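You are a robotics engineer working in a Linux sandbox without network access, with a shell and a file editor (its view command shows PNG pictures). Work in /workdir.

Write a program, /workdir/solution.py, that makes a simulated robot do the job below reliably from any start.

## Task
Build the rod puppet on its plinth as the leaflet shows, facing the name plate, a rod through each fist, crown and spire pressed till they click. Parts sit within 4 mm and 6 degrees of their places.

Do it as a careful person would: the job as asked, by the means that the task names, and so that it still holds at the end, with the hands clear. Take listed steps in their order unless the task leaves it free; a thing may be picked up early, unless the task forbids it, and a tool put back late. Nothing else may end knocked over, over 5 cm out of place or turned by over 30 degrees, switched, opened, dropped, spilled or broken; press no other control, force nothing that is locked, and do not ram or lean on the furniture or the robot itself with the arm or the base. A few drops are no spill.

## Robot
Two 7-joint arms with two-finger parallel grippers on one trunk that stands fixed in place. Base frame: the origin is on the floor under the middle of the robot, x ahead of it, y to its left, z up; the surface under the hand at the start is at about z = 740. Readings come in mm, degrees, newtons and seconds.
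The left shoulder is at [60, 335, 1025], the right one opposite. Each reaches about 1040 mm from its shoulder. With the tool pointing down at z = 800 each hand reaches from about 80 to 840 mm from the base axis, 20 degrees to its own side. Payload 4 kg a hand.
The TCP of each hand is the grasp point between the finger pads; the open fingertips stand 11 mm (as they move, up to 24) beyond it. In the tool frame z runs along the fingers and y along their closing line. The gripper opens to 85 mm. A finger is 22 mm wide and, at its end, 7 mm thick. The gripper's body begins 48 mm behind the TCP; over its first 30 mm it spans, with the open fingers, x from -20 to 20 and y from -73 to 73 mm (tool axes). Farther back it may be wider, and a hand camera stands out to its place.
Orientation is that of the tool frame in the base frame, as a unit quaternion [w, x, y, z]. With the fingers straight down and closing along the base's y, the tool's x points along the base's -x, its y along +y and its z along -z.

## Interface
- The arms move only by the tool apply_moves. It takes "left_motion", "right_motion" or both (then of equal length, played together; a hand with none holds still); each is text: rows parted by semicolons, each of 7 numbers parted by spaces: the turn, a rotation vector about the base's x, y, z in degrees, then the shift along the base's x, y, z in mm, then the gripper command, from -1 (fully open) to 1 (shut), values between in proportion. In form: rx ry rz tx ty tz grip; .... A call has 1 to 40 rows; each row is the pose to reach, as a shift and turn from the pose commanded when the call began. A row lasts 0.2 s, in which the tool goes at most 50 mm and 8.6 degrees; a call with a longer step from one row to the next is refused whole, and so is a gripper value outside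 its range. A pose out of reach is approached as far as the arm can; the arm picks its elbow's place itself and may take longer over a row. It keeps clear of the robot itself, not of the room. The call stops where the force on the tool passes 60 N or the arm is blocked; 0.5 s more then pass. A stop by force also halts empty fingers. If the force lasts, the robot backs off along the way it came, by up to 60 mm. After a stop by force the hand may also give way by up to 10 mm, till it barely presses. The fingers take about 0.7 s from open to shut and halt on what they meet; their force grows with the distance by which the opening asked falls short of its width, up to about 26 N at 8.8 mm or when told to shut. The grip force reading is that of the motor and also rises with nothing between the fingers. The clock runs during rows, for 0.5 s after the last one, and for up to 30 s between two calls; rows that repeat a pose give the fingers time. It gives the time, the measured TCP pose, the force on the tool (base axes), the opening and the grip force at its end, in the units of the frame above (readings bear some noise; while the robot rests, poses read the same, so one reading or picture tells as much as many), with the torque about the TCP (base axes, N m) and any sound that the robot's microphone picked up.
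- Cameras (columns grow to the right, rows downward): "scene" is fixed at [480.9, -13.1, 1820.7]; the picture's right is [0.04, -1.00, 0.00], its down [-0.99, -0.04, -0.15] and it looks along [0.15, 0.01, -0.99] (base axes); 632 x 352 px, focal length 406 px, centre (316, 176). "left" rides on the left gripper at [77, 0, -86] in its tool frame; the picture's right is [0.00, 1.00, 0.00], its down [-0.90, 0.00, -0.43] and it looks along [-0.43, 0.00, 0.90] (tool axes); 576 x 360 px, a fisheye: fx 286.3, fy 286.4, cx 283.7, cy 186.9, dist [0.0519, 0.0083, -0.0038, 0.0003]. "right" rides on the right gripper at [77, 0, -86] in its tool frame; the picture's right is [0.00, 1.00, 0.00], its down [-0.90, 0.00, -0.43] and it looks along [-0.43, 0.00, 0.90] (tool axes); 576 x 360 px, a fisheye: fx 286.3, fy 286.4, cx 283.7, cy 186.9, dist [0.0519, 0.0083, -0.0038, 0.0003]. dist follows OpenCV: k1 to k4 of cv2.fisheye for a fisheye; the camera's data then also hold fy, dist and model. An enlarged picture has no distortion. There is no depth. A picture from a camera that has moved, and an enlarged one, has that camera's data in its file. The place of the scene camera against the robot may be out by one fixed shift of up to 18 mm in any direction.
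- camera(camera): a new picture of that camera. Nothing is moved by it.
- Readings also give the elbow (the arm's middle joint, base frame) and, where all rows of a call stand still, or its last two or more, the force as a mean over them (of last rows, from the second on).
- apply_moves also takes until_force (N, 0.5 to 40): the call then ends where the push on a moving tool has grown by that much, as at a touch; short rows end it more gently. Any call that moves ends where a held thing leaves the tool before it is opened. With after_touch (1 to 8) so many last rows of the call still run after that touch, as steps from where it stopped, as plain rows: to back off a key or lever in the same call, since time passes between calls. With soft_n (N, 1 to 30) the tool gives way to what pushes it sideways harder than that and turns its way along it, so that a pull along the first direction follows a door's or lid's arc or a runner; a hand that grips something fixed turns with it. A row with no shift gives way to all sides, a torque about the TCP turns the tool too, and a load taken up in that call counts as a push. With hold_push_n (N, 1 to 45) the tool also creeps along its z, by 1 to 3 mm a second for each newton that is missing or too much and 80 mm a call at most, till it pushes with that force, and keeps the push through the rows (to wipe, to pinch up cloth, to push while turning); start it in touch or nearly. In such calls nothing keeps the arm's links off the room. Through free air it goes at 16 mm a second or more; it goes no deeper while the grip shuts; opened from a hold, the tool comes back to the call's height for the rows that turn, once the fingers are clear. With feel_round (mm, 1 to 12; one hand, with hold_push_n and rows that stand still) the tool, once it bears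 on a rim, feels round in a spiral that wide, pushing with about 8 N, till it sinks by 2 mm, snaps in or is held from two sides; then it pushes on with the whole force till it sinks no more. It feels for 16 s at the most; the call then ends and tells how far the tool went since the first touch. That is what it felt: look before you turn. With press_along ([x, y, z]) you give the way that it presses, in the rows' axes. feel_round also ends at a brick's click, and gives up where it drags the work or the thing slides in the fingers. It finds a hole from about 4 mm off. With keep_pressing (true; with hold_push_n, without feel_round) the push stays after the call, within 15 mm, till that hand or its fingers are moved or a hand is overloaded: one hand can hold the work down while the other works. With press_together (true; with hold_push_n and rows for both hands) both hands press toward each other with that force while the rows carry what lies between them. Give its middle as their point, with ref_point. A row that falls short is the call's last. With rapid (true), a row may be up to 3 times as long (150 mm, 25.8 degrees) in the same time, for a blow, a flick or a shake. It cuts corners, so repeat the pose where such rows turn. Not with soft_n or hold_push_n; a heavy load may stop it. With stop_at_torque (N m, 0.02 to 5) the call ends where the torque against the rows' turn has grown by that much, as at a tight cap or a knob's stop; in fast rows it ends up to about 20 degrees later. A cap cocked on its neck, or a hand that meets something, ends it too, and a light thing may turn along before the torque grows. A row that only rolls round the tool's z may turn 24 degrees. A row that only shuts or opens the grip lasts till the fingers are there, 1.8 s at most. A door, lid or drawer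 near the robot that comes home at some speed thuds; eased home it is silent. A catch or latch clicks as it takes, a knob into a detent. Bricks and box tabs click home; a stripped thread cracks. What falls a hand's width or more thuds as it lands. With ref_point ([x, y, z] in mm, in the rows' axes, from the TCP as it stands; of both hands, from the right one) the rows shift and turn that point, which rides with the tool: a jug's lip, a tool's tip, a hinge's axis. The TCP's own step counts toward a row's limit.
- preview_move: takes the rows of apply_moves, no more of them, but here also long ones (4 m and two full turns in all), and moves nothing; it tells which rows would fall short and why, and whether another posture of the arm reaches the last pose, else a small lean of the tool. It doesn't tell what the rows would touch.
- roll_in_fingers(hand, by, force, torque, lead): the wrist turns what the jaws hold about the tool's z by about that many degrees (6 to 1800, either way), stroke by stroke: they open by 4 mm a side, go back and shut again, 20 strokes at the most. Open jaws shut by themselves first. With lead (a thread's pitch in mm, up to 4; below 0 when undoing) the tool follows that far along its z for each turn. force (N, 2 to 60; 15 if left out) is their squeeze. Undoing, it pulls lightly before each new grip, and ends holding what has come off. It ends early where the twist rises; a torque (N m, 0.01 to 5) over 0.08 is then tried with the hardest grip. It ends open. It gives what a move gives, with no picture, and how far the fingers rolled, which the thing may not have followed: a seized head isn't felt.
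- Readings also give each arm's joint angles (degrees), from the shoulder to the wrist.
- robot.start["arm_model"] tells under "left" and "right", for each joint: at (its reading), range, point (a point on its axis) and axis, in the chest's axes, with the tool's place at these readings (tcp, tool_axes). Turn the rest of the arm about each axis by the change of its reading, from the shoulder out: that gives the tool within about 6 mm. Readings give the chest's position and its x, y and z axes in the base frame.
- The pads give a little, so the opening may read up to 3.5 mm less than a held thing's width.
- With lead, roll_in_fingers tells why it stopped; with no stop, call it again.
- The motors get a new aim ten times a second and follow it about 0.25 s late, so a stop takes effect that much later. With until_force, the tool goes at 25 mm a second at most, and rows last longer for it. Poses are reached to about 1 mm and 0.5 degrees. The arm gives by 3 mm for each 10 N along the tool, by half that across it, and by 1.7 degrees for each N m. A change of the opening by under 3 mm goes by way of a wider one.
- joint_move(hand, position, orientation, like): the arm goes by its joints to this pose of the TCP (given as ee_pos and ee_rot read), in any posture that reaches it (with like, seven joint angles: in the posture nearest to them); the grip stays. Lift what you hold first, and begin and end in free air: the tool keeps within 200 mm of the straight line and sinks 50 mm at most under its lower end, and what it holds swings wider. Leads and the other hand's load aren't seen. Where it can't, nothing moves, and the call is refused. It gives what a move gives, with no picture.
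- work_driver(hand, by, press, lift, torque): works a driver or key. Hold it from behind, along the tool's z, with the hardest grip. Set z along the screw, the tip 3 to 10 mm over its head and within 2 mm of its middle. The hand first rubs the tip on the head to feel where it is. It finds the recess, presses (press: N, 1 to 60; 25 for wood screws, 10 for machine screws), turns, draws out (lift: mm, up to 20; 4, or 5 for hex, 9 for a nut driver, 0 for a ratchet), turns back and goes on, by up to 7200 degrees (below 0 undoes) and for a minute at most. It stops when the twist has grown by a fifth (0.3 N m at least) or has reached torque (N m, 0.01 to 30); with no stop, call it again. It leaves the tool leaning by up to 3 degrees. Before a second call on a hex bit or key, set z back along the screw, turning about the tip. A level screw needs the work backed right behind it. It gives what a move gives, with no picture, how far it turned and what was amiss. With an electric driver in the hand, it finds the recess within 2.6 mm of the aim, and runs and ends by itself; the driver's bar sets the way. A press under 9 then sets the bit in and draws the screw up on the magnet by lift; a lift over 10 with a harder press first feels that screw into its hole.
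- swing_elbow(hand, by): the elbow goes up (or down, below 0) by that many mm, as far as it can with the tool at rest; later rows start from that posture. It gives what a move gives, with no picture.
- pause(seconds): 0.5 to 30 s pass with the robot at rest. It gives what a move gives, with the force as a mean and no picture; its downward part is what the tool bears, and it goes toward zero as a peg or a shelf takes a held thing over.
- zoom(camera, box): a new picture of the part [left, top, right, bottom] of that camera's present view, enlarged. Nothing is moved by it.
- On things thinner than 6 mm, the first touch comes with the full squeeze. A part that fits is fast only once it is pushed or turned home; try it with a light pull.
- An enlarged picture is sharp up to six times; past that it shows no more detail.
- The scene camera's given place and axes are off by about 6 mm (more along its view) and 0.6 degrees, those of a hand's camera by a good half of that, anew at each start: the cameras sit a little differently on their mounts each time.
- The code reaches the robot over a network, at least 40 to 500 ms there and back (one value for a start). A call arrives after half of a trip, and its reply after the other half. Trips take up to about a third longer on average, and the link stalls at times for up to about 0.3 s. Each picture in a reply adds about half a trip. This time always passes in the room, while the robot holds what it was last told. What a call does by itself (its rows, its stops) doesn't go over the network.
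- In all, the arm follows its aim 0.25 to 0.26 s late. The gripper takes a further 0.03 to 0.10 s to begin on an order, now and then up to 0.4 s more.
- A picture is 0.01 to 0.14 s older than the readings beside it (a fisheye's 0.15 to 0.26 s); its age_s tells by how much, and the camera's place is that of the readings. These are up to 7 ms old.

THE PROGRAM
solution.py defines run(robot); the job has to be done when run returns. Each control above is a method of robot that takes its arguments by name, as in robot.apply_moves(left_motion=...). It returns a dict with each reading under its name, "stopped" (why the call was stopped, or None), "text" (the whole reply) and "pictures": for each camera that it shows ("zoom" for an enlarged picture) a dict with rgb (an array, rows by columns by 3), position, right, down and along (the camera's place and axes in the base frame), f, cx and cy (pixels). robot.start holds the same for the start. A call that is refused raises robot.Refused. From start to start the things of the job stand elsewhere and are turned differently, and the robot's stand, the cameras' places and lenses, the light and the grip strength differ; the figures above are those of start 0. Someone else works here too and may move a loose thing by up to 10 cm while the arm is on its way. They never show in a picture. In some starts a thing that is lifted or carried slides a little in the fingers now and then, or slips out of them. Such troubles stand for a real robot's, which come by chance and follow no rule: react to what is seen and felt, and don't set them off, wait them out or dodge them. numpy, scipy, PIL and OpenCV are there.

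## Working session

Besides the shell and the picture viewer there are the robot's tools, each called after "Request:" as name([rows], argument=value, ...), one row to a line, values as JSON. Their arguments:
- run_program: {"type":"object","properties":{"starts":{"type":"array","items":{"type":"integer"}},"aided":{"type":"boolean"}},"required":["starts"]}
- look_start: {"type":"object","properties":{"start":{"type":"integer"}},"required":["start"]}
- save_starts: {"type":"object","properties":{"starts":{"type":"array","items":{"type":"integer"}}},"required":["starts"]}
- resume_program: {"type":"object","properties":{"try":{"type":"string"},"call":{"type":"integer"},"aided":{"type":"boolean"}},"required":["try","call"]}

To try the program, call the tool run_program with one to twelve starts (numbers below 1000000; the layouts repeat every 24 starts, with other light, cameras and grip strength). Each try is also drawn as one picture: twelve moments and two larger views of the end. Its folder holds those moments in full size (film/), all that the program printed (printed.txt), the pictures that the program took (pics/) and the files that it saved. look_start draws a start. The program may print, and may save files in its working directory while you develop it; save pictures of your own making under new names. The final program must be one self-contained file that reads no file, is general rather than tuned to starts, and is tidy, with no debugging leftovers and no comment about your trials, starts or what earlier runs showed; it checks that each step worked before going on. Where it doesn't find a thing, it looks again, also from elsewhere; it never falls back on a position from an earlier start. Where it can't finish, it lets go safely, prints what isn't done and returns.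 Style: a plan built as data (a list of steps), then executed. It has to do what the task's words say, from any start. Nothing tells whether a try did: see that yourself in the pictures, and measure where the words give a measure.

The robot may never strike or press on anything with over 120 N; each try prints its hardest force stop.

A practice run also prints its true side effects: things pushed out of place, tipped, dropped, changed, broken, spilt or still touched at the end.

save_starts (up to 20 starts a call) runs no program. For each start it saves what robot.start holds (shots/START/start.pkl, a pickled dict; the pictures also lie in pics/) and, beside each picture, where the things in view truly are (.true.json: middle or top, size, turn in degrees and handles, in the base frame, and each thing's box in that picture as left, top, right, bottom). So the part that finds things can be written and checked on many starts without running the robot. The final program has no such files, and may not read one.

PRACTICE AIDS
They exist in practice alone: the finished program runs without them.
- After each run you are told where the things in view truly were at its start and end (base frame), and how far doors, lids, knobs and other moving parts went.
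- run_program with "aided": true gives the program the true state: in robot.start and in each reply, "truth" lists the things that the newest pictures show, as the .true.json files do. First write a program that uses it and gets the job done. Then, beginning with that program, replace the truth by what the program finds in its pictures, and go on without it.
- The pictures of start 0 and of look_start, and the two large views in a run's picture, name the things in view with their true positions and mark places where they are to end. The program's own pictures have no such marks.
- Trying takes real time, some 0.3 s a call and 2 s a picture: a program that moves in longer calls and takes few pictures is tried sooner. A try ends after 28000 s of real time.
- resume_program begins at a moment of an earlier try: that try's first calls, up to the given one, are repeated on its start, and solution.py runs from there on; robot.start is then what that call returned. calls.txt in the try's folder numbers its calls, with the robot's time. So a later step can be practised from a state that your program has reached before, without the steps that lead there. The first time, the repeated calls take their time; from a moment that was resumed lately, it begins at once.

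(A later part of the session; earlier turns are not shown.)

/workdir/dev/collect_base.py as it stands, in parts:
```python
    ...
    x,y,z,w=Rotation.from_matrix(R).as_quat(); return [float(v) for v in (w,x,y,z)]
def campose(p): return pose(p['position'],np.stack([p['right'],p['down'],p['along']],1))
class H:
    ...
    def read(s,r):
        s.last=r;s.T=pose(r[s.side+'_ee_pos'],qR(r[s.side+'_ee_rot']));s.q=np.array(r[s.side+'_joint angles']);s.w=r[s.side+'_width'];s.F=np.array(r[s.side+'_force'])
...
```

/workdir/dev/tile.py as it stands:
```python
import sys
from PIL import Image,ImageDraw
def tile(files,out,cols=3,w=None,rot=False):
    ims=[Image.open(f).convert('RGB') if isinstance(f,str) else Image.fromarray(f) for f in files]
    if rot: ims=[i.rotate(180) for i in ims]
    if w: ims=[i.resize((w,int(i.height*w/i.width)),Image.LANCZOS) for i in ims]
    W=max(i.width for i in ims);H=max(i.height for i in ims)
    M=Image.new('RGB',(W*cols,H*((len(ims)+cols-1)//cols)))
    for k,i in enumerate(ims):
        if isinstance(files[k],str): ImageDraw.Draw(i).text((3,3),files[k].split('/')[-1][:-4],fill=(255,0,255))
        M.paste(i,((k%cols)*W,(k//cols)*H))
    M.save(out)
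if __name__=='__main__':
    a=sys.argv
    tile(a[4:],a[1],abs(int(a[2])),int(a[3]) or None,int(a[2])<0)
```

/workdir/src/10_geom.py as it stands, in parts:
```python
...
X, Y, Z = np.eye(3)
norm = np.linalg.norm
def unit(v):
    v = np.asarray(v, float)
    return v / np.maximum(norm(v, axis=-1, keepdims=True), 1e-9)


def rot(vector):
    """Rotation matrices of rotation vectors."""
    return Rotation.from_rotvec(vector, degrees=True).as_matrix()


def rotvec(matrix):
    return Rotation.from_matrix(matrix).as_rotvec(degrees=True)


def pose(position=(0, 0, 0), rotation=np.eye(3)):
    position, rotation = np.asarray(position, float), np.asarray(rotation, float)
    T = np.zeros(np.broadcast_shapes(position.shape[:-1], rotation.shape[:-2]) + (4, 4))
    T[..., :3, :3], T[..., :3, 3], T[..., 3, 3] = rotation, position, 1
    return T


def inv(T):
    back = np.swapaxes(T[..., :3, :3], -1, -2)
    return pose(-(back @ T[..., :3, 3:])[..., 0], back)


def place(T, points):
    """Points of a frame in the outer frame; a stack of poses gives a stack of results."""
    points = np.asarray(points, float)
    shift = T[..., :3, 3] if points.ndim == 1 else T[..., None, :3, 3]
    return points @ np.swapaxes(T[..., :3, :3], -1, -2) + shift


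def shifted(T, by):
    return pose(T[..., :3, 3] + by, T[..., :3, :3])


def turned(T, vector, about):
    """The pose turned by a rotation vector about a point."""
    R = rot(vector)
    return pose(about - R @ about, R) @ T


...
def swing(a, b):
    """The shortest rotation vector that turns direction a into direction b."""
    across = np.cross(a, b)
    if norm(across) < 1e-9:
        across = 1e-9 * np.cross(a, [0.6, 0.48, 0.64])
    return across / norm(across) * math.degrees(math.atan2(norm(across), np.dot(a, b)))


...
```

View /workdir/dev/t.png

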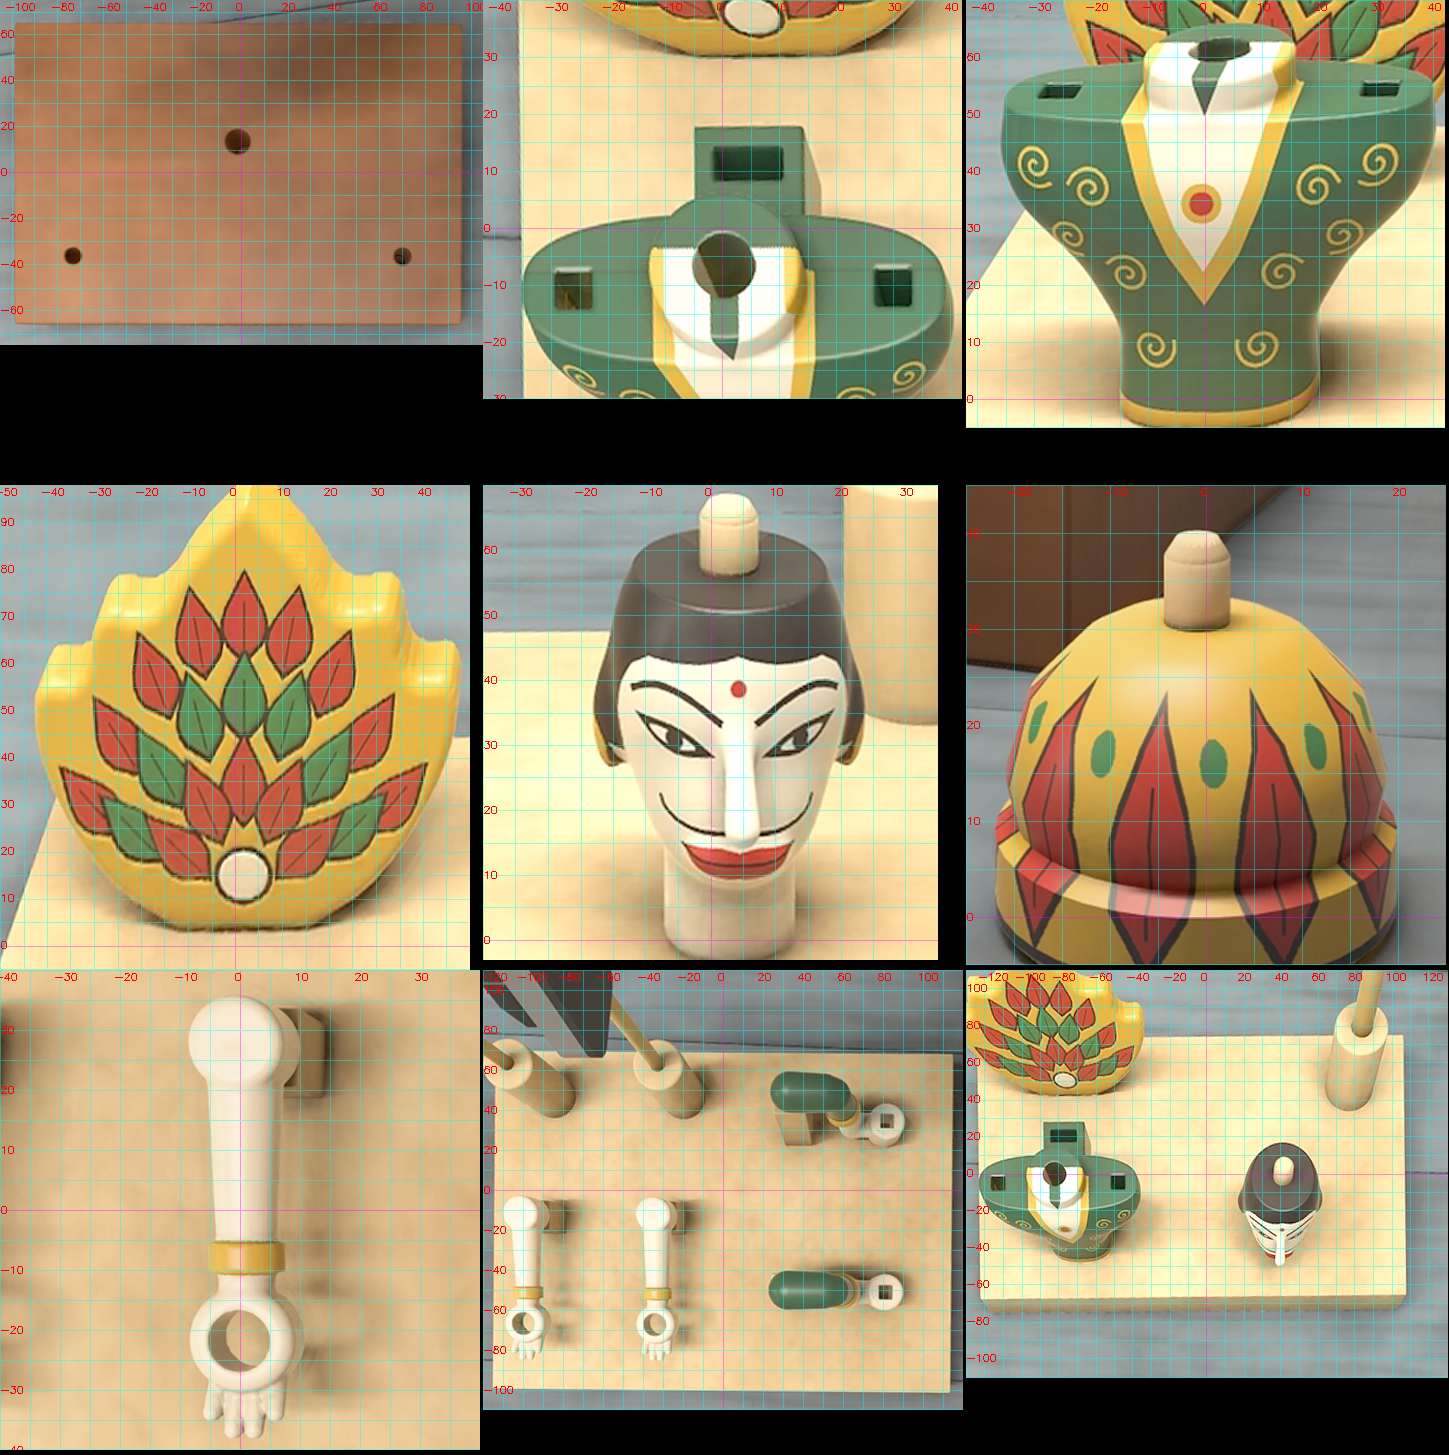

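```bash
cd /workdir; cat > src/20_shapes.py <<'E'

# ------------------------------------------------------------------------------- models of the things

TABLE_Z = 740.0
BLUE, WOOD, RED, GOLD, GREEN, WHITE, BLACK, BROWN, CANE = (1 << i for i in range(9))

_angles = np.linspace(0, 2 * np.pi, 48, endpoint=False)
CIRCLE = np.stack([np.cos(_angles), np.sin(_angles)], 1)
SQUARE = np.array([[1, 1], [-1, 1], [-1, -1], [1, -1.0]])


def stack(section, levels, colour, at=np.eye(4)):
    """A solid of scaled copies of a section.  A level is (z, half width[, half depth]); the colour
    is one for all, or one for each band between levels."""
    levels = np.array([(l[0], l[1], l[-1]) for l in levels], float)
    levels = np.vstack([levels[0] * Z[::-1], levels, levels[-1] * Z[::-1]])
    rings = np.zeros((len(levels), len(section), 3))
    rings[..., :2], rings[..., 2] = section * levels[:, None, 1:], levels[:, :1]
    bands = np.broadcast_to(colour, len(levels) - 3)
    return place(at, rings), np.r_[bands[0], bands, bands[-1]]


def lathe(levels, colour, x=0.0, y=0.0):
    return stack(CIRCLE, levels, colour, pose([x, y, 0]))


def block(x, y, half_x, half_y, bottom, top, colour):
    return stack(SQUARE, [(bottom, half_x, half_y), (top, half_x, half_y)], colour, pose([x, y, 0]))


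def limb(a, b, radius_a, radius_b, colour):
    """A tapered rod with round ends."""
    a, b = np.array(a, float), np.array(b, float)
    arc = np.radians([80, 60, 40, 20, 0])
    levels = [(-radius_a * np.sin(t), radius_a * np.cos(t)) for t in arc]
    levels += [(norm(b - a) + radius_b * np.sin(t), radius_b * np.cos(t)) for t in arc[::-1]]
    return stack(CIRCLE[::2], levels, colour, pose(a, rot(swing(Z, unit(b - a)))))


def drum(bottom, top, radius, fillet):
    """Levels of a cylinder with rounded rims."""
    arc = np.radians([0, 30, 60, 90])
    return ([(bottom + fillet * (1 - np.cos(t)), radius - fillet * (1 - np.sin(t))) for t in arc]
            + [(top - fillet * (1 - np.cos(t)), radius - fillet * (1 - np.sin(t))) for t in arc[::-1]])


def tenon(half_x, half_y, length, colour=WOOD):
    return stack(SQUARE, [(-length, half_x - 1, half_y - 1), (2 - length, half_x, half_y), (1, half_x, half_y)], colour)


def hole(section, x, y, z, half_x, half_y=None, facing=1):
    """The rim of a hole in a level face that looks up (1) or down (-1)."""
    rim = np.c_[section * [half_x, half_y or half_x] + [x, y], np.full(len(section), z)]
    return rim, facing * Z


class Shape:
    """A rigid thing's edges, coloured surface and distance field, in its own frame."""

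    def __init__(self, solids, holes=(), cell=1.0):
        self.solids, self.holes, self.cell = solids, holes, cell
        corners = np.vstack([rings.reshape(-1, 3) for rings, _ in solids])
        self.low, self.high = corners.min(0), corners.max(0)
        self.centre = (self.low + self.high) / 2
        self.radius = norm(corners - self.centre, axis=1).max()

    @staticmethod
    def _faces(rings):
        after = np.roll(rings, -1, 1)
        return np.cross(after[1:] - rings[:-1], rings[1:] - after[:-1]) / 2

    @cached_property
    def edges(self):
        """Short pieces of edge: middle, run, the normals of both faces, whether it shows as a line
        inside the outline, and its colour."""
        found = []

        def add(a, b, n1, n2, colour, painted):
            a, b, n1, n2 = (np.broadcast_to(v, a.shape).reshape(-1, 3) for v in (a, b, n1, n2))
            bend = np.sum(n1 * n2, 1)
            colour, painted = (np.broadcast_to(v, (np.size(v), len(a) // np.size(v))).ravel()
                               for v in (np.reshape(colour, (-1, 1)), np.reshape(painted, (-1, 1))))
            keep = ((bend < 0.9999) | painted) & (norm(b - a, axis=1) > 1e-3)
            found.append(np.c_[a, b, n1, n2, (bend < 0.72) | painted, colour][keep])

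        for rings, colours in self.solids:
            normals = unit(self._faces(rings))
            add(rings[1:-1], np.roll(rings, -1, 1)[1:-1], normals[:-1], normals[1:],
                colours[:-1] | colours[1:], colours[:-1] & colours[1:] == 0)
            add(rings[:-1], rings[1:], np.roll(normals, 1, 1), normals, colours, False)
        for rim, normal in self.holes:
            add(rim, np.roll(rim, -1, 0), normal, normal, 0, True)
        found = np.vstack(found)
        counts = np.ceil(norm(found[:, 3:6] - found[:, :3], axis=1) / self.cell).astype(int)
        share = np.concatenate([(np.arange(n) + 0.5) for n in counts])[:, None]
        found = np.repeat(found, counts, 0)
        run = (found[:, 3:6] - found[:, :3]) / np.repeat(counts, counts)[:, None]
        return (found[:, :3] + share * run, run, found[:, 6:9], found[:, 9:12],
                found[:, 12] > 0, found[:, 13].astype(int))

    @cached_property
    def _skin(self):
        """Random points, normals and colours, evenly and densely spread over every solid."""
        rng, rows = np.random.default_rng(0), []
        for rings, colours in self.solids:
            faces = self._faces(rings)
            area = norm(faces, axis=-1)
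            picks = rng.choice(area.size, int(area.sum() * 9 / self.cell ** 2), p=area.ravel() / area.sum())
            i, j = np.divmod(picks, area.shape[1])
            k = (j + 1) % area.shape[1]
            w0, w1 = (norm(rings[n, k] - rings[n, j], axis=1) for n in (i, i + 1))
            r, s = rng.random((2, len(i)))
            t = (r * (w0 + w1) / (w0 + np.sqrt(w0 ** 2 + r * (w1 ** 2 - w0 ** 2))))[:, None]
            near, far = ((1 - s[:, None]) * rings[n, j] + s[:, None] * rings[n, k] for n in (i, i + 1))
            rows.append(np.c_[(1 - t) * near + t * far, unit(faces[i, j]), colours[i]])
        return rng.permutation(np.vstack(rows))

    @cached_property
    def _field(self):
        origin = self.low - 12 * self.cell
        size = np.ceil((self.high - origin) / self.cell).astype(int) + 13
        points = self._skin[:, :3]
        cells = tuple(np.rint((points - origin) / self.cell).astype(int).T)
        owner = np.full(size, -1, np.int32)
        owner[cells] = np.arange(len(points))
        nearest = owner[tuple(ndimage.distance_transform_edt(owner < 0, return_distances=False, return_indices=True))]
        grid = origin + self.cell * np.moveaxis(np.indices(size), 0, -1)
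        distance = norm(grid - points[nearest], axis=-1)
        distance[owner >= 0] = 0
        inside = ndimage.binary_erosion(ndimage.binary_fill_holes(owner >= 0), np.ones((3, 3, 3)))
        return origin, np.where(inside, -distance - self.cell, distance).astype(np.float32)

    def distance(self, points):
        """Distance of points from the surface; negative inside."""
        origin, values = self._field
        cells = np.clip(np.rint((points - origin) / self.cell), 0, np.array(values.shape) - 1).astype(int)
        near = values[cells[..., 0], cells[..., 1], cells[..., 2]]
        beyond = norm(points - origin - cells * self.cell, axis=-1)
        return np.where(beyond > self.cell, np.hypot(near, beyond) + 0.3 * np.minimum(near, beyond), near)

    @cached_property
    def surface(self):
        """Points, normals and colours of the outer surface, in random order."""
        skin = self._skin[:20000]
        skin = skin[self.distance(skin[:, :3]) > -0.5]
        return skin[:, :3], skin[:, 3:6], skin[:, 6].astype(int)

    @cached_property
    def cloud(self):
        """Surface points about 4 mm apart."""
        points = self.surface[0]
        return points[np.unique(np.rint(points / (4 * self.cell)), axis=0, return_index=True)[1]]

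E
cat > src/25_models.py <<'E'

# The puppet's frame has its origin on the plinth at the centre hole and its back towards +y.  A part's
# origin is where it rests on the part below: the foot of its bore or the root of its tenon.

SHOULDER, ELBOW, FIST = np.array([28, 0, 54.0]), np.array([44, 0, -30.0]), np.array([0, -50, 0.0])
WING_SLOT = np.array([0, 30, 41.0])
TRAY_HEIGHT = 20.0

PLINTH = Shape([block(0, -14, 98, 66, -30, 0, BROWN)],
               [hole(CIRCLE, 0, 0, 0, 5.5), hole(CIRCLE, 72, -50, 0, 3.7), hole(CIRCLE, -72, -50, 0, 3.7)], cell=2)

CENTRE_ROD = Shape([lathe([(0, 3.4), (3, 4.9), (221, 4.9), (224, 3.4)], CANE)])

HAND_ROD = Shape([lathe([(0, 1.8), (3, 3), (181, 3)], CANE),
                  lathe([(179, 4), (181, 6.5), (196, 6.5), (199, 5), (201, 2)], RED)])

SKIRT = Shape([lathe([(0, 33), (2, 34), (93, 21), (95, 20)], WHITE | BROWN | CANE)],
              [hole(CIRCLE, 0, 0, 95, 5.6), hole(CIRCLE, 0, 0, 0, 5.6, facing=-1)])

BELT = Shape([lathe([(0, 19), (2, 21), (12, 21), (14, 19)], RED)],
             [hole(CIRCLE, 0, 0, 14, 5.6), hole(CIRCLE, 0, 0, 0, 5.6, facing=-1)])

COLLAR = Shape([lathe([(0, 15), (1.5, 16.4), (8, 16.4), (11, 12)], GOLD)],
               [hole(CIRCLE, 0, 0, 11, 5.6), hole(CIRCLE, 0, 0, 0, 5.6, facing=-1)])

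TORSO = Shape([stack(np.sign(CIRCLE) * abs(CIRCLE) ** 0.85,
                     [(0, 17, 13), (10, 17, 13), (18, 19.5, 13.3), (26, 25, 14.2), (34, 32, 15), (42, 37, 15),
                      (48, 38, 14), (52.5, 37.3, 12.8), (54, 36, 11.8)], [GREEN] * 3 + [GREEN | WHITE | GOLD] * 5),
               lathe([(53, 13), (58, 13), (59.5, 12.3), (60, 11)], GREEN | WHITE),
               block(0, 23.5, 9.5, 13.5, 23, WING_SLOT[2], GREEN)],
              [hole(CIRCLE, 0, 0, 60, 5.6), hole(CIRCLE, 0, 0, 0, 5.6, facing=-1), hole(SQUARE, *WING_SLOT, 6.4, 3.2),
               hole(SQUARE, *SHOULDER, 3.4), hole(SQUARE, *SHOULDER * [-1, 1, 1], 3.4)])

_wing_half = np.array([(12, 0), (25, 6), (36, 19), (43, 36), (45, 49), (43.5, 55), (37, 55), (33, 60), (31, 70),
                       (24, 70), (18, 73), (8, 86)], float)
_wing_outline = np.vstack([_wing_half, [0, 92], _wing_half[::-1] * [-1, 1]]) - [0, 40]
WING = Shape([stack(_wing_outline, [(-4, 0.97), (-3.6, 0.99), (-2.6, 1), (2.6, 1), (3.6, 0.99), (4, 0.97)],
                    [GOLD] * 4 + [GOLD | RED | GREEN], pose([0, 0, 40], rot(X * 90))),
              tenon(6, 2.8, 14)])

HEAD = Shape([lathe([(0, 9), (1, 10), (16, 10)], WHITE),
              stack(CIRCLE, [(11, 5, 6), (14, 10, 12), (22, 14.5, 16), (32, 17.5, 18.5), (42, 18, 19), (52, 16.5, 17),
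                             (57, 14.5, 15), (58, 13, 13.5)], [WHITE | BLACK] * 4 + [BLACK] * 3),
              limb([0, -16, 37], [0, -27, 27], 2.5, 2.5, WHITE),
              limb([17, 1, 36], [17, 1, 27], 2.5, 2.5, BLACK | GOLD),
              limb([-17, 1, 36], [-17, 1, 27], 2.5, 2.5, BLACK | GOLD),
              lathe([(57, 4.5), (64, 4.5), (66, 3.2)], WOOD)],
             [hole(CIRCLE, 0, 0, 0, 5.6, facing=-1)])

CROWN = Shape([lathe([(0, 21), (7, 21), (8.5, 19), (14, 19.5), (20, 18), (26, 13), (30, 5)], GOLD | RED),
               lathe([(29, 3.5), (37, 3.5), (39, 2.3)], WOOD)])

SPIRE = Shape([lathe([(0, 9), (9, 9), (12, 6), (17, 7.3), (23, 3.5), (25, 4.4), (32, 1.1)], RED)])

UPPER_ARM_SHAPE = Shape([limb([0, 0, 4.5], [17, 0, 3], 7.8, 7.5, GREEN),
                         limb([17, 0, 3], [21, 0, -11], 7.5, 6.7, GREEN),
                         stack(CIRCLE, drum(-3, 3, 7.8, 1), GOLD, pose([22.2, 0, -14])),
                         limb([22.5, 0, -17], [28, 0, -38], 6.3, 6, WHITE),
                         limb([28, 0, -38], [38, 0, -38], 6, 5.7, WHITE),
                         lathe(drum(ELBOW[2] - 16, ELBOW[2], 8.5, 2), WHITE, x=ELBOW[0]),
                         tenon(3, 3, 14)],
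                        [hole(SQUARE, *ELBOW, 3.4), hole(SQUARE, *ELBOW - 16 * Z, 3.4, facing=-1)])

FOREARM_SHAPE = Shape([lathe(drum(0, 13, 8, 2), WHITE),
                       limb([0, -2, 6.5], [0, -38, 6.5], 6.4, 5, WHITE),
                       stack(CIRCLE, drum(33, 38.5, 6.4, 1), GOLD, pose([0, 0, 6.5], rot(X * 90))),
                       lathe(drum(1.5, 11.5, 9, 3), WHITE, y=FIST[1]),
                       limb([-4, -60, 7], [4, -60, 7], 3, 3, WHITE),
                       tenon(3, 3, 14)],
                      [hole(CIRCLE, *FIST + 11.5 * Z, 5.2)])

BODY_TRAY = Shape([block(0, 0, 115, 70, 0, TRAY_HEIGHT, WOOD), lathe(drum(19, 65, 13, 1), WOOD, 85, 45)], cell=2)

LIMB_TRAY = Shape([block(0, 0, 115, 85, 0, TRAY_HEIGHT, WOOD),
                   *(lathe(drum(19, 56, 10, 1), WOOD, x, 62) for x in (-85, -20)),
                   *(block(x, 0, 7, 7, 19, 36, WOOD) for x in (-85, -25)),
                   *(block(38, y, 7, 7, 19, 72, WOOD) for y in (45, -35))], cell=1.5)

E
cat > src/40_vision.py <<'E'

# ------------------------------------------------------------------------------------------ vision

@dataclass(eq=False)
class Body:
    """A thing in the room; its pose is None while it isn't known."""
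    name: str
    shape: Shape
    pose: np.ndarray = None

    @property
    def centre(self):
        return place(self.pose, self.shape.centre)

    def distance(self, points):
        return self.shape.distance((points - self.pose[:3, 3]) @ self.pose[:3, :3])


def camera_pose(picture):
    R = np.stack([picture["right"], picture["down"], picture["along"]], 1)
    return pose(picture["position"], Rotation.from_matrix(R).as_matrix())


def to_pixels(lens, points):
    """Pixel indices of points in a camera's frame."""
    x, y, z = np.moveaxis(points, -1, 0)
    if lens.get("model") == "fisheye":
        r = np.maximum(np.hypot(x, y), 1e-9)
        t = np.arctan2(r, z)
        scale = t * np.polyval([*lens["dist"][::-1], 1], np.minimum(t, 1.5) ** 2) / r
    else:
        scale = 1 / np.maximum(z, 1e-3)
    return np.stack([lens["cx"] - 0.5 + lens["f"] * x * scale,
                     lens["cy"] - 0.5 + lens.get("fy", lens["f"]) * y * scale], -1)


class View:
    """A picture with its camera's pose and the spheres of the robot that stood in its way."""

    def __init__(self, picture, correction=np.eye(4), screens=np.zeros((0, 4))):
        self.lens, self.rgb, self.screens = picture, picture["rgb"], screens
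        self.pose = camera_pose(picture) @ correction
        self.size = np.array(self.rgb.shape[1::-1])

    @cached_property
    def shades(self):
        return cv2.GaussianBlur(np.log(self.rgb.astype(np.float32) + 25), (0, 0), 1.0)

    def project(self, points):
        return to_pixels(self.lens, (points - self.pose[:3, 3]) @ self.pose[:3, :3])

    def holds(self, pixels, border=0):
        return np.all((pixels >= border) & (pixels <= self.size - 1 - border), -1)


def hidden(points, eye, bodies, screens):
    """Which of the points a body or a sphere (x, y, z, radius) hides from the eye."""
    rays, length = unit(eye - points), norm(eye - points, axis=1)
    covered = np.zeros(len(points), bool)
    if len(screens):
        along = np.clip(rays @ screens[:, :3].T - np.sum(rays * points, 1)[:, None], 0, length[:, None])
        apart = np.sum((screens[:, :3] - points[:, None]) ** 2, -1)
        covered = np.any(apart - along ** 2 < screens[:, 3] ** 2, 1)
    for body in bodies:
        along = np.sum((body.centre - points) * rays, 1)
        reach = body.shape.radius + 1
        live = np.flatnonzero(~covered & (along > -reach)
                              & (norm(points + along[:, None] * rays - body.centre, axis=1) < reach))
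        gone = np.maximum(along[live] - reach, 0)
        while len(live):
            free = body.distance(points[live] + gone[:, None] * rays[live])
            hit = free < 0.1
            covered[live[hit]] = True
            gone = gone + np.maximum(free, 0.7 * body.shape.cell)
            on = ~hit & (gone < np.minimum(along[live] + reach, length[live]))
            live, gone = live[on], gone[on]
    return covered


def outline(body, eye, bodies, screens, count=400):
    """Points on the edges of a body that show from the eye, their outward normals across the line of
    sight, their colours, and the length of edge that each stands for."""
    middle, run, n1, n2, line, colour = body.shape.edges
    sight = unit(place(inv(body.pose), eye) - middle)
    a, b = np.sum(n1 * sight, 1), np.sum(n2 * sight, 1)
    rim = a * b < 0
    across = np.cross(run, sight)
    length = np.cumsum(norm(across, axis=1) * (rim | line & (np.minimum(a, b) > 0.15)))
    pick = np.unique(np.searchsorted(length, (np.arange(count) + 0.5) * length[-1] / count))
    outward = unit(n1[pick] + n2[pick])
    across = unit(across[pick])
    across *= np.where(np.sum(across * outward, 1) < 0, -1, 1)[:, None]
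    off = np.where(rim[pick, None], across, outward + 0.5 * sight[pick]) * 1.5 * body.shape.cell
    seen = ~hidden(place(body.pose, middle[pick] + off), eye, bodies, screens)
    return (place(body.pose, middle[pick][seen]), across[seen] @ body.pose[:3, :3].T,
            np.where(rim[pick], colour[pick], 0)[seen], length[-1] / len(pick))


class Probe:
    """The edge strengths of a picture along short lines across a body's outline."""
    SAMPLES = 81

    def __init__(self, body, view, bodies, reach):
        self.body, self.view = body, view
        eye = view.pose[:3, 3]
        points, normals, colours, self.piece = outline(body, eye, bodies, view.screens)
        pixels = view.project(points)
        inside = view.holds(pixels, 4)
        self.points, self.normals, self.colours, pixels = (v[inside] for v in (points, normals, colours, pixels))
        self.pixels = pixels
        if not inside.any():
            self.strength = np.zeros((0, self.SAMPLES))
            return
        self.across = view.project(self.points + self.normals) - pixels
        run = unit(view.project(self.points + np.cross(self.normals, unit(eye - self.points))) - pixels)
        scale = np.median(norm(self.across, axis=1))
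        self.blur = max(0.15, 0.8 / scale)
        self.offsets = np.linspace(-1, 1, self.SAMPLES) * max(reach, 6 * self.blur)
        self.step = self.offsets[1] - self.offsets[0]
        lines = pixels[:, None] + self.offsets[:, None] * self.across[:, None]
        profile = sum(cv2.remap(view.shades, (lines + k * run[:, None]).astype(np.float32), None, cv2.INTER_LINEAR,
                                borderMode=cv2.BORDER_REPLICATE) for k in (-1.5, 0, 1.5)) / 3
        width = max(0.7 / scale / self.step, 0.7)
        slope = ndimage.gaussian_filter1d(profile, width, axis=1, order=1) * 2.5 * math.hypot(width, 1.3 / scale / self.step)
        self.slope = np.sqrt(np.mean(slope ** 2, -1) + 2 * np.var(slope, -1))
        self.strength = self.slope / (self.slope + 0.12)

    def levers(self, about):
        """How far each point moves along its normal for a shift (mm) and a turn (degrees)."""
        return np.c_[self.normals, np.radians(np.cross(self.points - about, self.normals))]

    def peaks(self, width):
        """For each line the offset and strength of the likeliest edge."""
        s = self.slope
        is_peak = (s[:, 1:-1] >= s[:, :-2]) & (s[:, 1:-1] > s[:, 2:])
        merit = is_peak * self.strength[:, 1:-1] ** 2 / (1 + (self.offsets[1:-1] / width) ** 2)
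        rows, k = np.arange(len(s)), merit.argmax(1) + 1
        a, b, c = s[rows, k - 1], s[rows, k], s[rows, k + 1]
        offset = self.offsets[k] + self.step * np.clip((a - c) / (2 * np.minimum(a - 2 * b + c, -1e-9)), -1, 1)
        return offset, np.clip((b - 0.025) / 0.1, 0, 1) * is_peak[rows, k - 1]


@dataclass
class Fit:
    """How well a fitted body matches the pictures: the share of its outline that lies on edges, the
    length of outline in sight, and the information on its shift and turn about its centre."""
    match: float
    length: float
    information: np.ndarray

    def doubt(self, body, point):
        """The standard deviation of a point of the body along its worst direction."""
        arm = np.radians(np.cross(np.eye(3), point - body.centre)).T
        J = np.c_[np.eye(3), arm]
        return math.sqrt(np.linalg.eigvalsh(J @ np.linalg.solve(self.information, J.T))[-1])


def nudged(T, change, about):
    return shifted(turned(T, change[3:], about), change[:3])


def spread(shift, turn, axes=np.eye(3)):
    """A square root of the covariance of a shift and a turn whose deviations lie along these axes."""
    root = np.zeros((6, 6))
    root[:3, :3], root[3:, 3:] = axes * shift, axes * turn
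    return root


def _coarse(body, views, bodies, root, rng):
    """Moves the body within its spread to where its outline gathers the most edge."""
    reach = float(np.clip(2.5 * (norm(root[:3], 2) + 0.012 * body.shape.radius * norm(root[3:], 2)), 2, 12))
    probes = [p for p in (Probe(body, v, bodies, reach) for v in views) if len(p.points)]
    if not probes:
        return
    levers = np.vstack([p.levers(body.centre) / p.step for p in probes]) @ root
    strength = np.vstack([ndimage.maximum_filter1d(p.strength, 3, axis=1) for p in probes]) ** 2
    strength -= strength.mean(1, keepdims=True)
    strength[:, [0, -1]] = 0
    rows = np.arange(len(levers))[::max(1, len(levers) // 300)]
    tries = rng.normal(size=(2500, 6))
    tries[:300] *= 0.3
    for jitter in (0.35, 0.2, 0.1, 0.05, 0):
        columns = np.clip(tries @ levers[rows].T + Probe.SAMPLES / 2, 0, Probe.SAMPLES - 1).astype(int)
        score = strength[rows, columns].mean(1) - 0.002 * np.sum(tries ** 2, 1)
        best = tries[np.argsort(-score)[:25]]
        tries = np.vstack([best, np.repeat(best, 30, 0) + jitter * rng.normal(size=(750, 6))])
    body.pose = nudged(body.pose, root @ best[0], body.centre)


def fit(spreads, views, others=()):
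    """Fits the poses of bodies, each within its spread, to the edges in the views.  Every view may
    turn a little by itself, so that bodies seen together are placed truly against each other."""
    bodies = list(spreads)
    everything = bodies + [b for b in others if b not in spreads]
    rng = np.random.default_rng(0)
    start = {b: (b.pose, b.centre) for b in bodies}
    for body, share in itertools.product(bodies, (1, 0.35)):
        _coarse(body, views, everything, spreads[body] * share, rng)
    n = 6 * len(bodies)
    slack = np.zeros((len(views), 3))
    given = [v.pose for v in views]
    for width in (1.0, 0.6, 0.4, 0.3):
        H, g = np.zeros((n + slack.size,) * 2), np.zeros(n + slack.size)
        H[n:, n:], g[n:] = np.eye(slack.size) / 0.07 ** 2, -slack.ravel() / 0.07 ** 2
        tally = {b: np.zeros(2) for b in bodies}
        for i, body in enumerate(bodies):
            own = slice(6 * i, 6 * i + 6)
            prior = np.linalg.inv(spreads[body] @ spreads[body].T)
            drift = np.r_[body.centre - start[body][1], rotvec(body.pose[:3, :3] @ start[body][0][:3, :3].T)]
            H[own, own] += prior
            g[own] -= prior @ drift
            for k, view in enumerate(views):
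                probe = Probe(body, view, everything, 3 * width)
                if not len(probe.points):
                    continue
                tolerance = max(width, 1.5 * probe.blur)
                offset, trust = probe.peaks(tolerance)
                J = np.zeros((len(offset), len(g)))
                J[:, own] = probe.levers(body.centre)
                J[:, n + 3 * k:n + 3 * k + 3] = -probe.levers(view.pose[:3, 3])[:, 3:]
                weight = trust / (1 + (offset / tolerance) ** 2) ** 2 * probe.piece / 6 / probe.blur ** 2
                H += J.T @ (J * weight[:, None])
                g += J.T @ (offset * weight)
                tally[body] += probe.piece * np.array([np.sum(trust * (abs(offset) < 0.3 + 1.5 * probe.blur)), len(trust)])
        change = np.linalg.solve(H, g)
        for i, body in enumerate(bodies):
            body.pose = nudged(body.pose, change[6 * i:6 * i + 6], body.centre)
        slack += change[n:].reshape(-1, 3)
        for view, T, turn in zip(views, given, slack):
            view.pose = turned(T, turn, T[:3, 3])
    for view, T in zip(views, given):
        view.pose = T
    return {b: Fit(tally[b][0] / max(tally[b][1], 1e-9), tally[b][1], H[6 * i:6 * i + 6, 6 * i:6 * i + 6])
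            for i, b in enumerate(bodies)}

E
cat > dev/lib.py <<'E'
import glob,pickle,time,sys,json
sys.path.insert(0,'/workdir/dev')
from tile import tile
exec(compile(''.join(open(f).read() for f in sorted(glob.glob('/workdir/src/*.py'))),'/workdir/dev/all.py','exec'))
open('/workdir/dev/all.py','w').write(''.join(open(f).read() for f in sorted(glob.glob('/workdir/src/*.py'))))
def load(f): return pickle.load(open(sorted(glob.glob(f))[-1],'rb'))
def overlay(view,bodies,others=(),s=1,rot180=False,crop=None):
    im=cv2.resize(view.rgb,None,fx=s,fy=s,interpolation=cv2.INTER_CUBIC)
    for b in bodies:
        P=outline(b,view.pose[:3,3],[*bodies,*others],view.screens,count=300)[0]
        for u,v in (view.project(P)+.5)*s-.5:
            if 0<=u<im.shape[1] and 0<=v<im.shape[0]: cv2.circle(im,(int(u*16),int(v*16)),14,(0,255,255),-1,cv2.LINE_AA,4)
    return np.ascontiguousarray(im[::-1,::-1]) if rot180 else im
E
cat > dev/t1.py <<'E'
from lib import *
V=lambda n:View(load(f'runs/006_start2/{n}.pkl'))
def P(c,yaw,off): return pose(c,rot(Z*yaw))@pose(off)
jobs=[('plinth_top',PLINTH,P([712,-63,770],-108,[0,14,0])),('torso_top',TORSO,P([814,302,760],-98,[0,-11,0])),('torso_side',TORSO,P([814,302,760],-98,[0,-11,0])),
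('wing_top',WING,P([884,298,760],-98,[0,0,0])),('head_20',HEAD,P([786,200,760],-98,[0,5,0])),('crown',CROWN,P([551,-154,740],0,[0,0,0])),
('ua_15',UPPER_ARM_SHAPE,P([612,-373,812],-97,[-22,0,0])),('fa_55',FOREARM_SHAPE,P([629,-290,777],-97,[0,29,0])),('skirt',SKIRT,P([549,151,740],0,[0,0,0]))]
ims=[]
for n,S,T in jobs:
    t=time.time();S.edges;S._field;t1=time.time()
    b=Body(n,S,T);v=V(n);f=fit({b:spread([3,3,3],[1.5,1.5,2])},[v])[b]
    print(n,round(f.match,2),round(f.length),(b.pose[:3,3]-T[:3,3]).round(1),rotvec(b.pose[:3,:3]@T[:3,:3].T).round(1),round(t1-t,2),round(time.time()-t1,2),len(S.edges[0]))
    ims.append(overlay(v,[b],rot180=True))
tile(ims,'dev/t.png',3,480)
E
cd /workdir; PYTHONPATH=dev python3 dev/t1.py
```

```text
Traceback (most recent call last):
  File "/workdir/dev/t1.py", line 1, in <module>
    from lib import *
  File "/workdir/dev/lib.py", line 4, in <module>
    exec(compile(''.join(open(f).read() for f in sorted(glob.glob('/workdir/src/*.py'))),'/workdir/dev/all.py','exec'))
    ~~~~^^^^^^^^^^^^^^^^^^^^^^^^^^^^^^^^^^^^^^^^^^^^^^^^^^^^^^^^^^^^^^^^^^^^^^^^^^^^^^^^^^^^^^^^^^^^^^^^^^^^^^^^^^^^^^^
  File "/workdir/dev/all.py", line 14, in <module>
ModuleNotFoundError: No module named 'cv2'
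```

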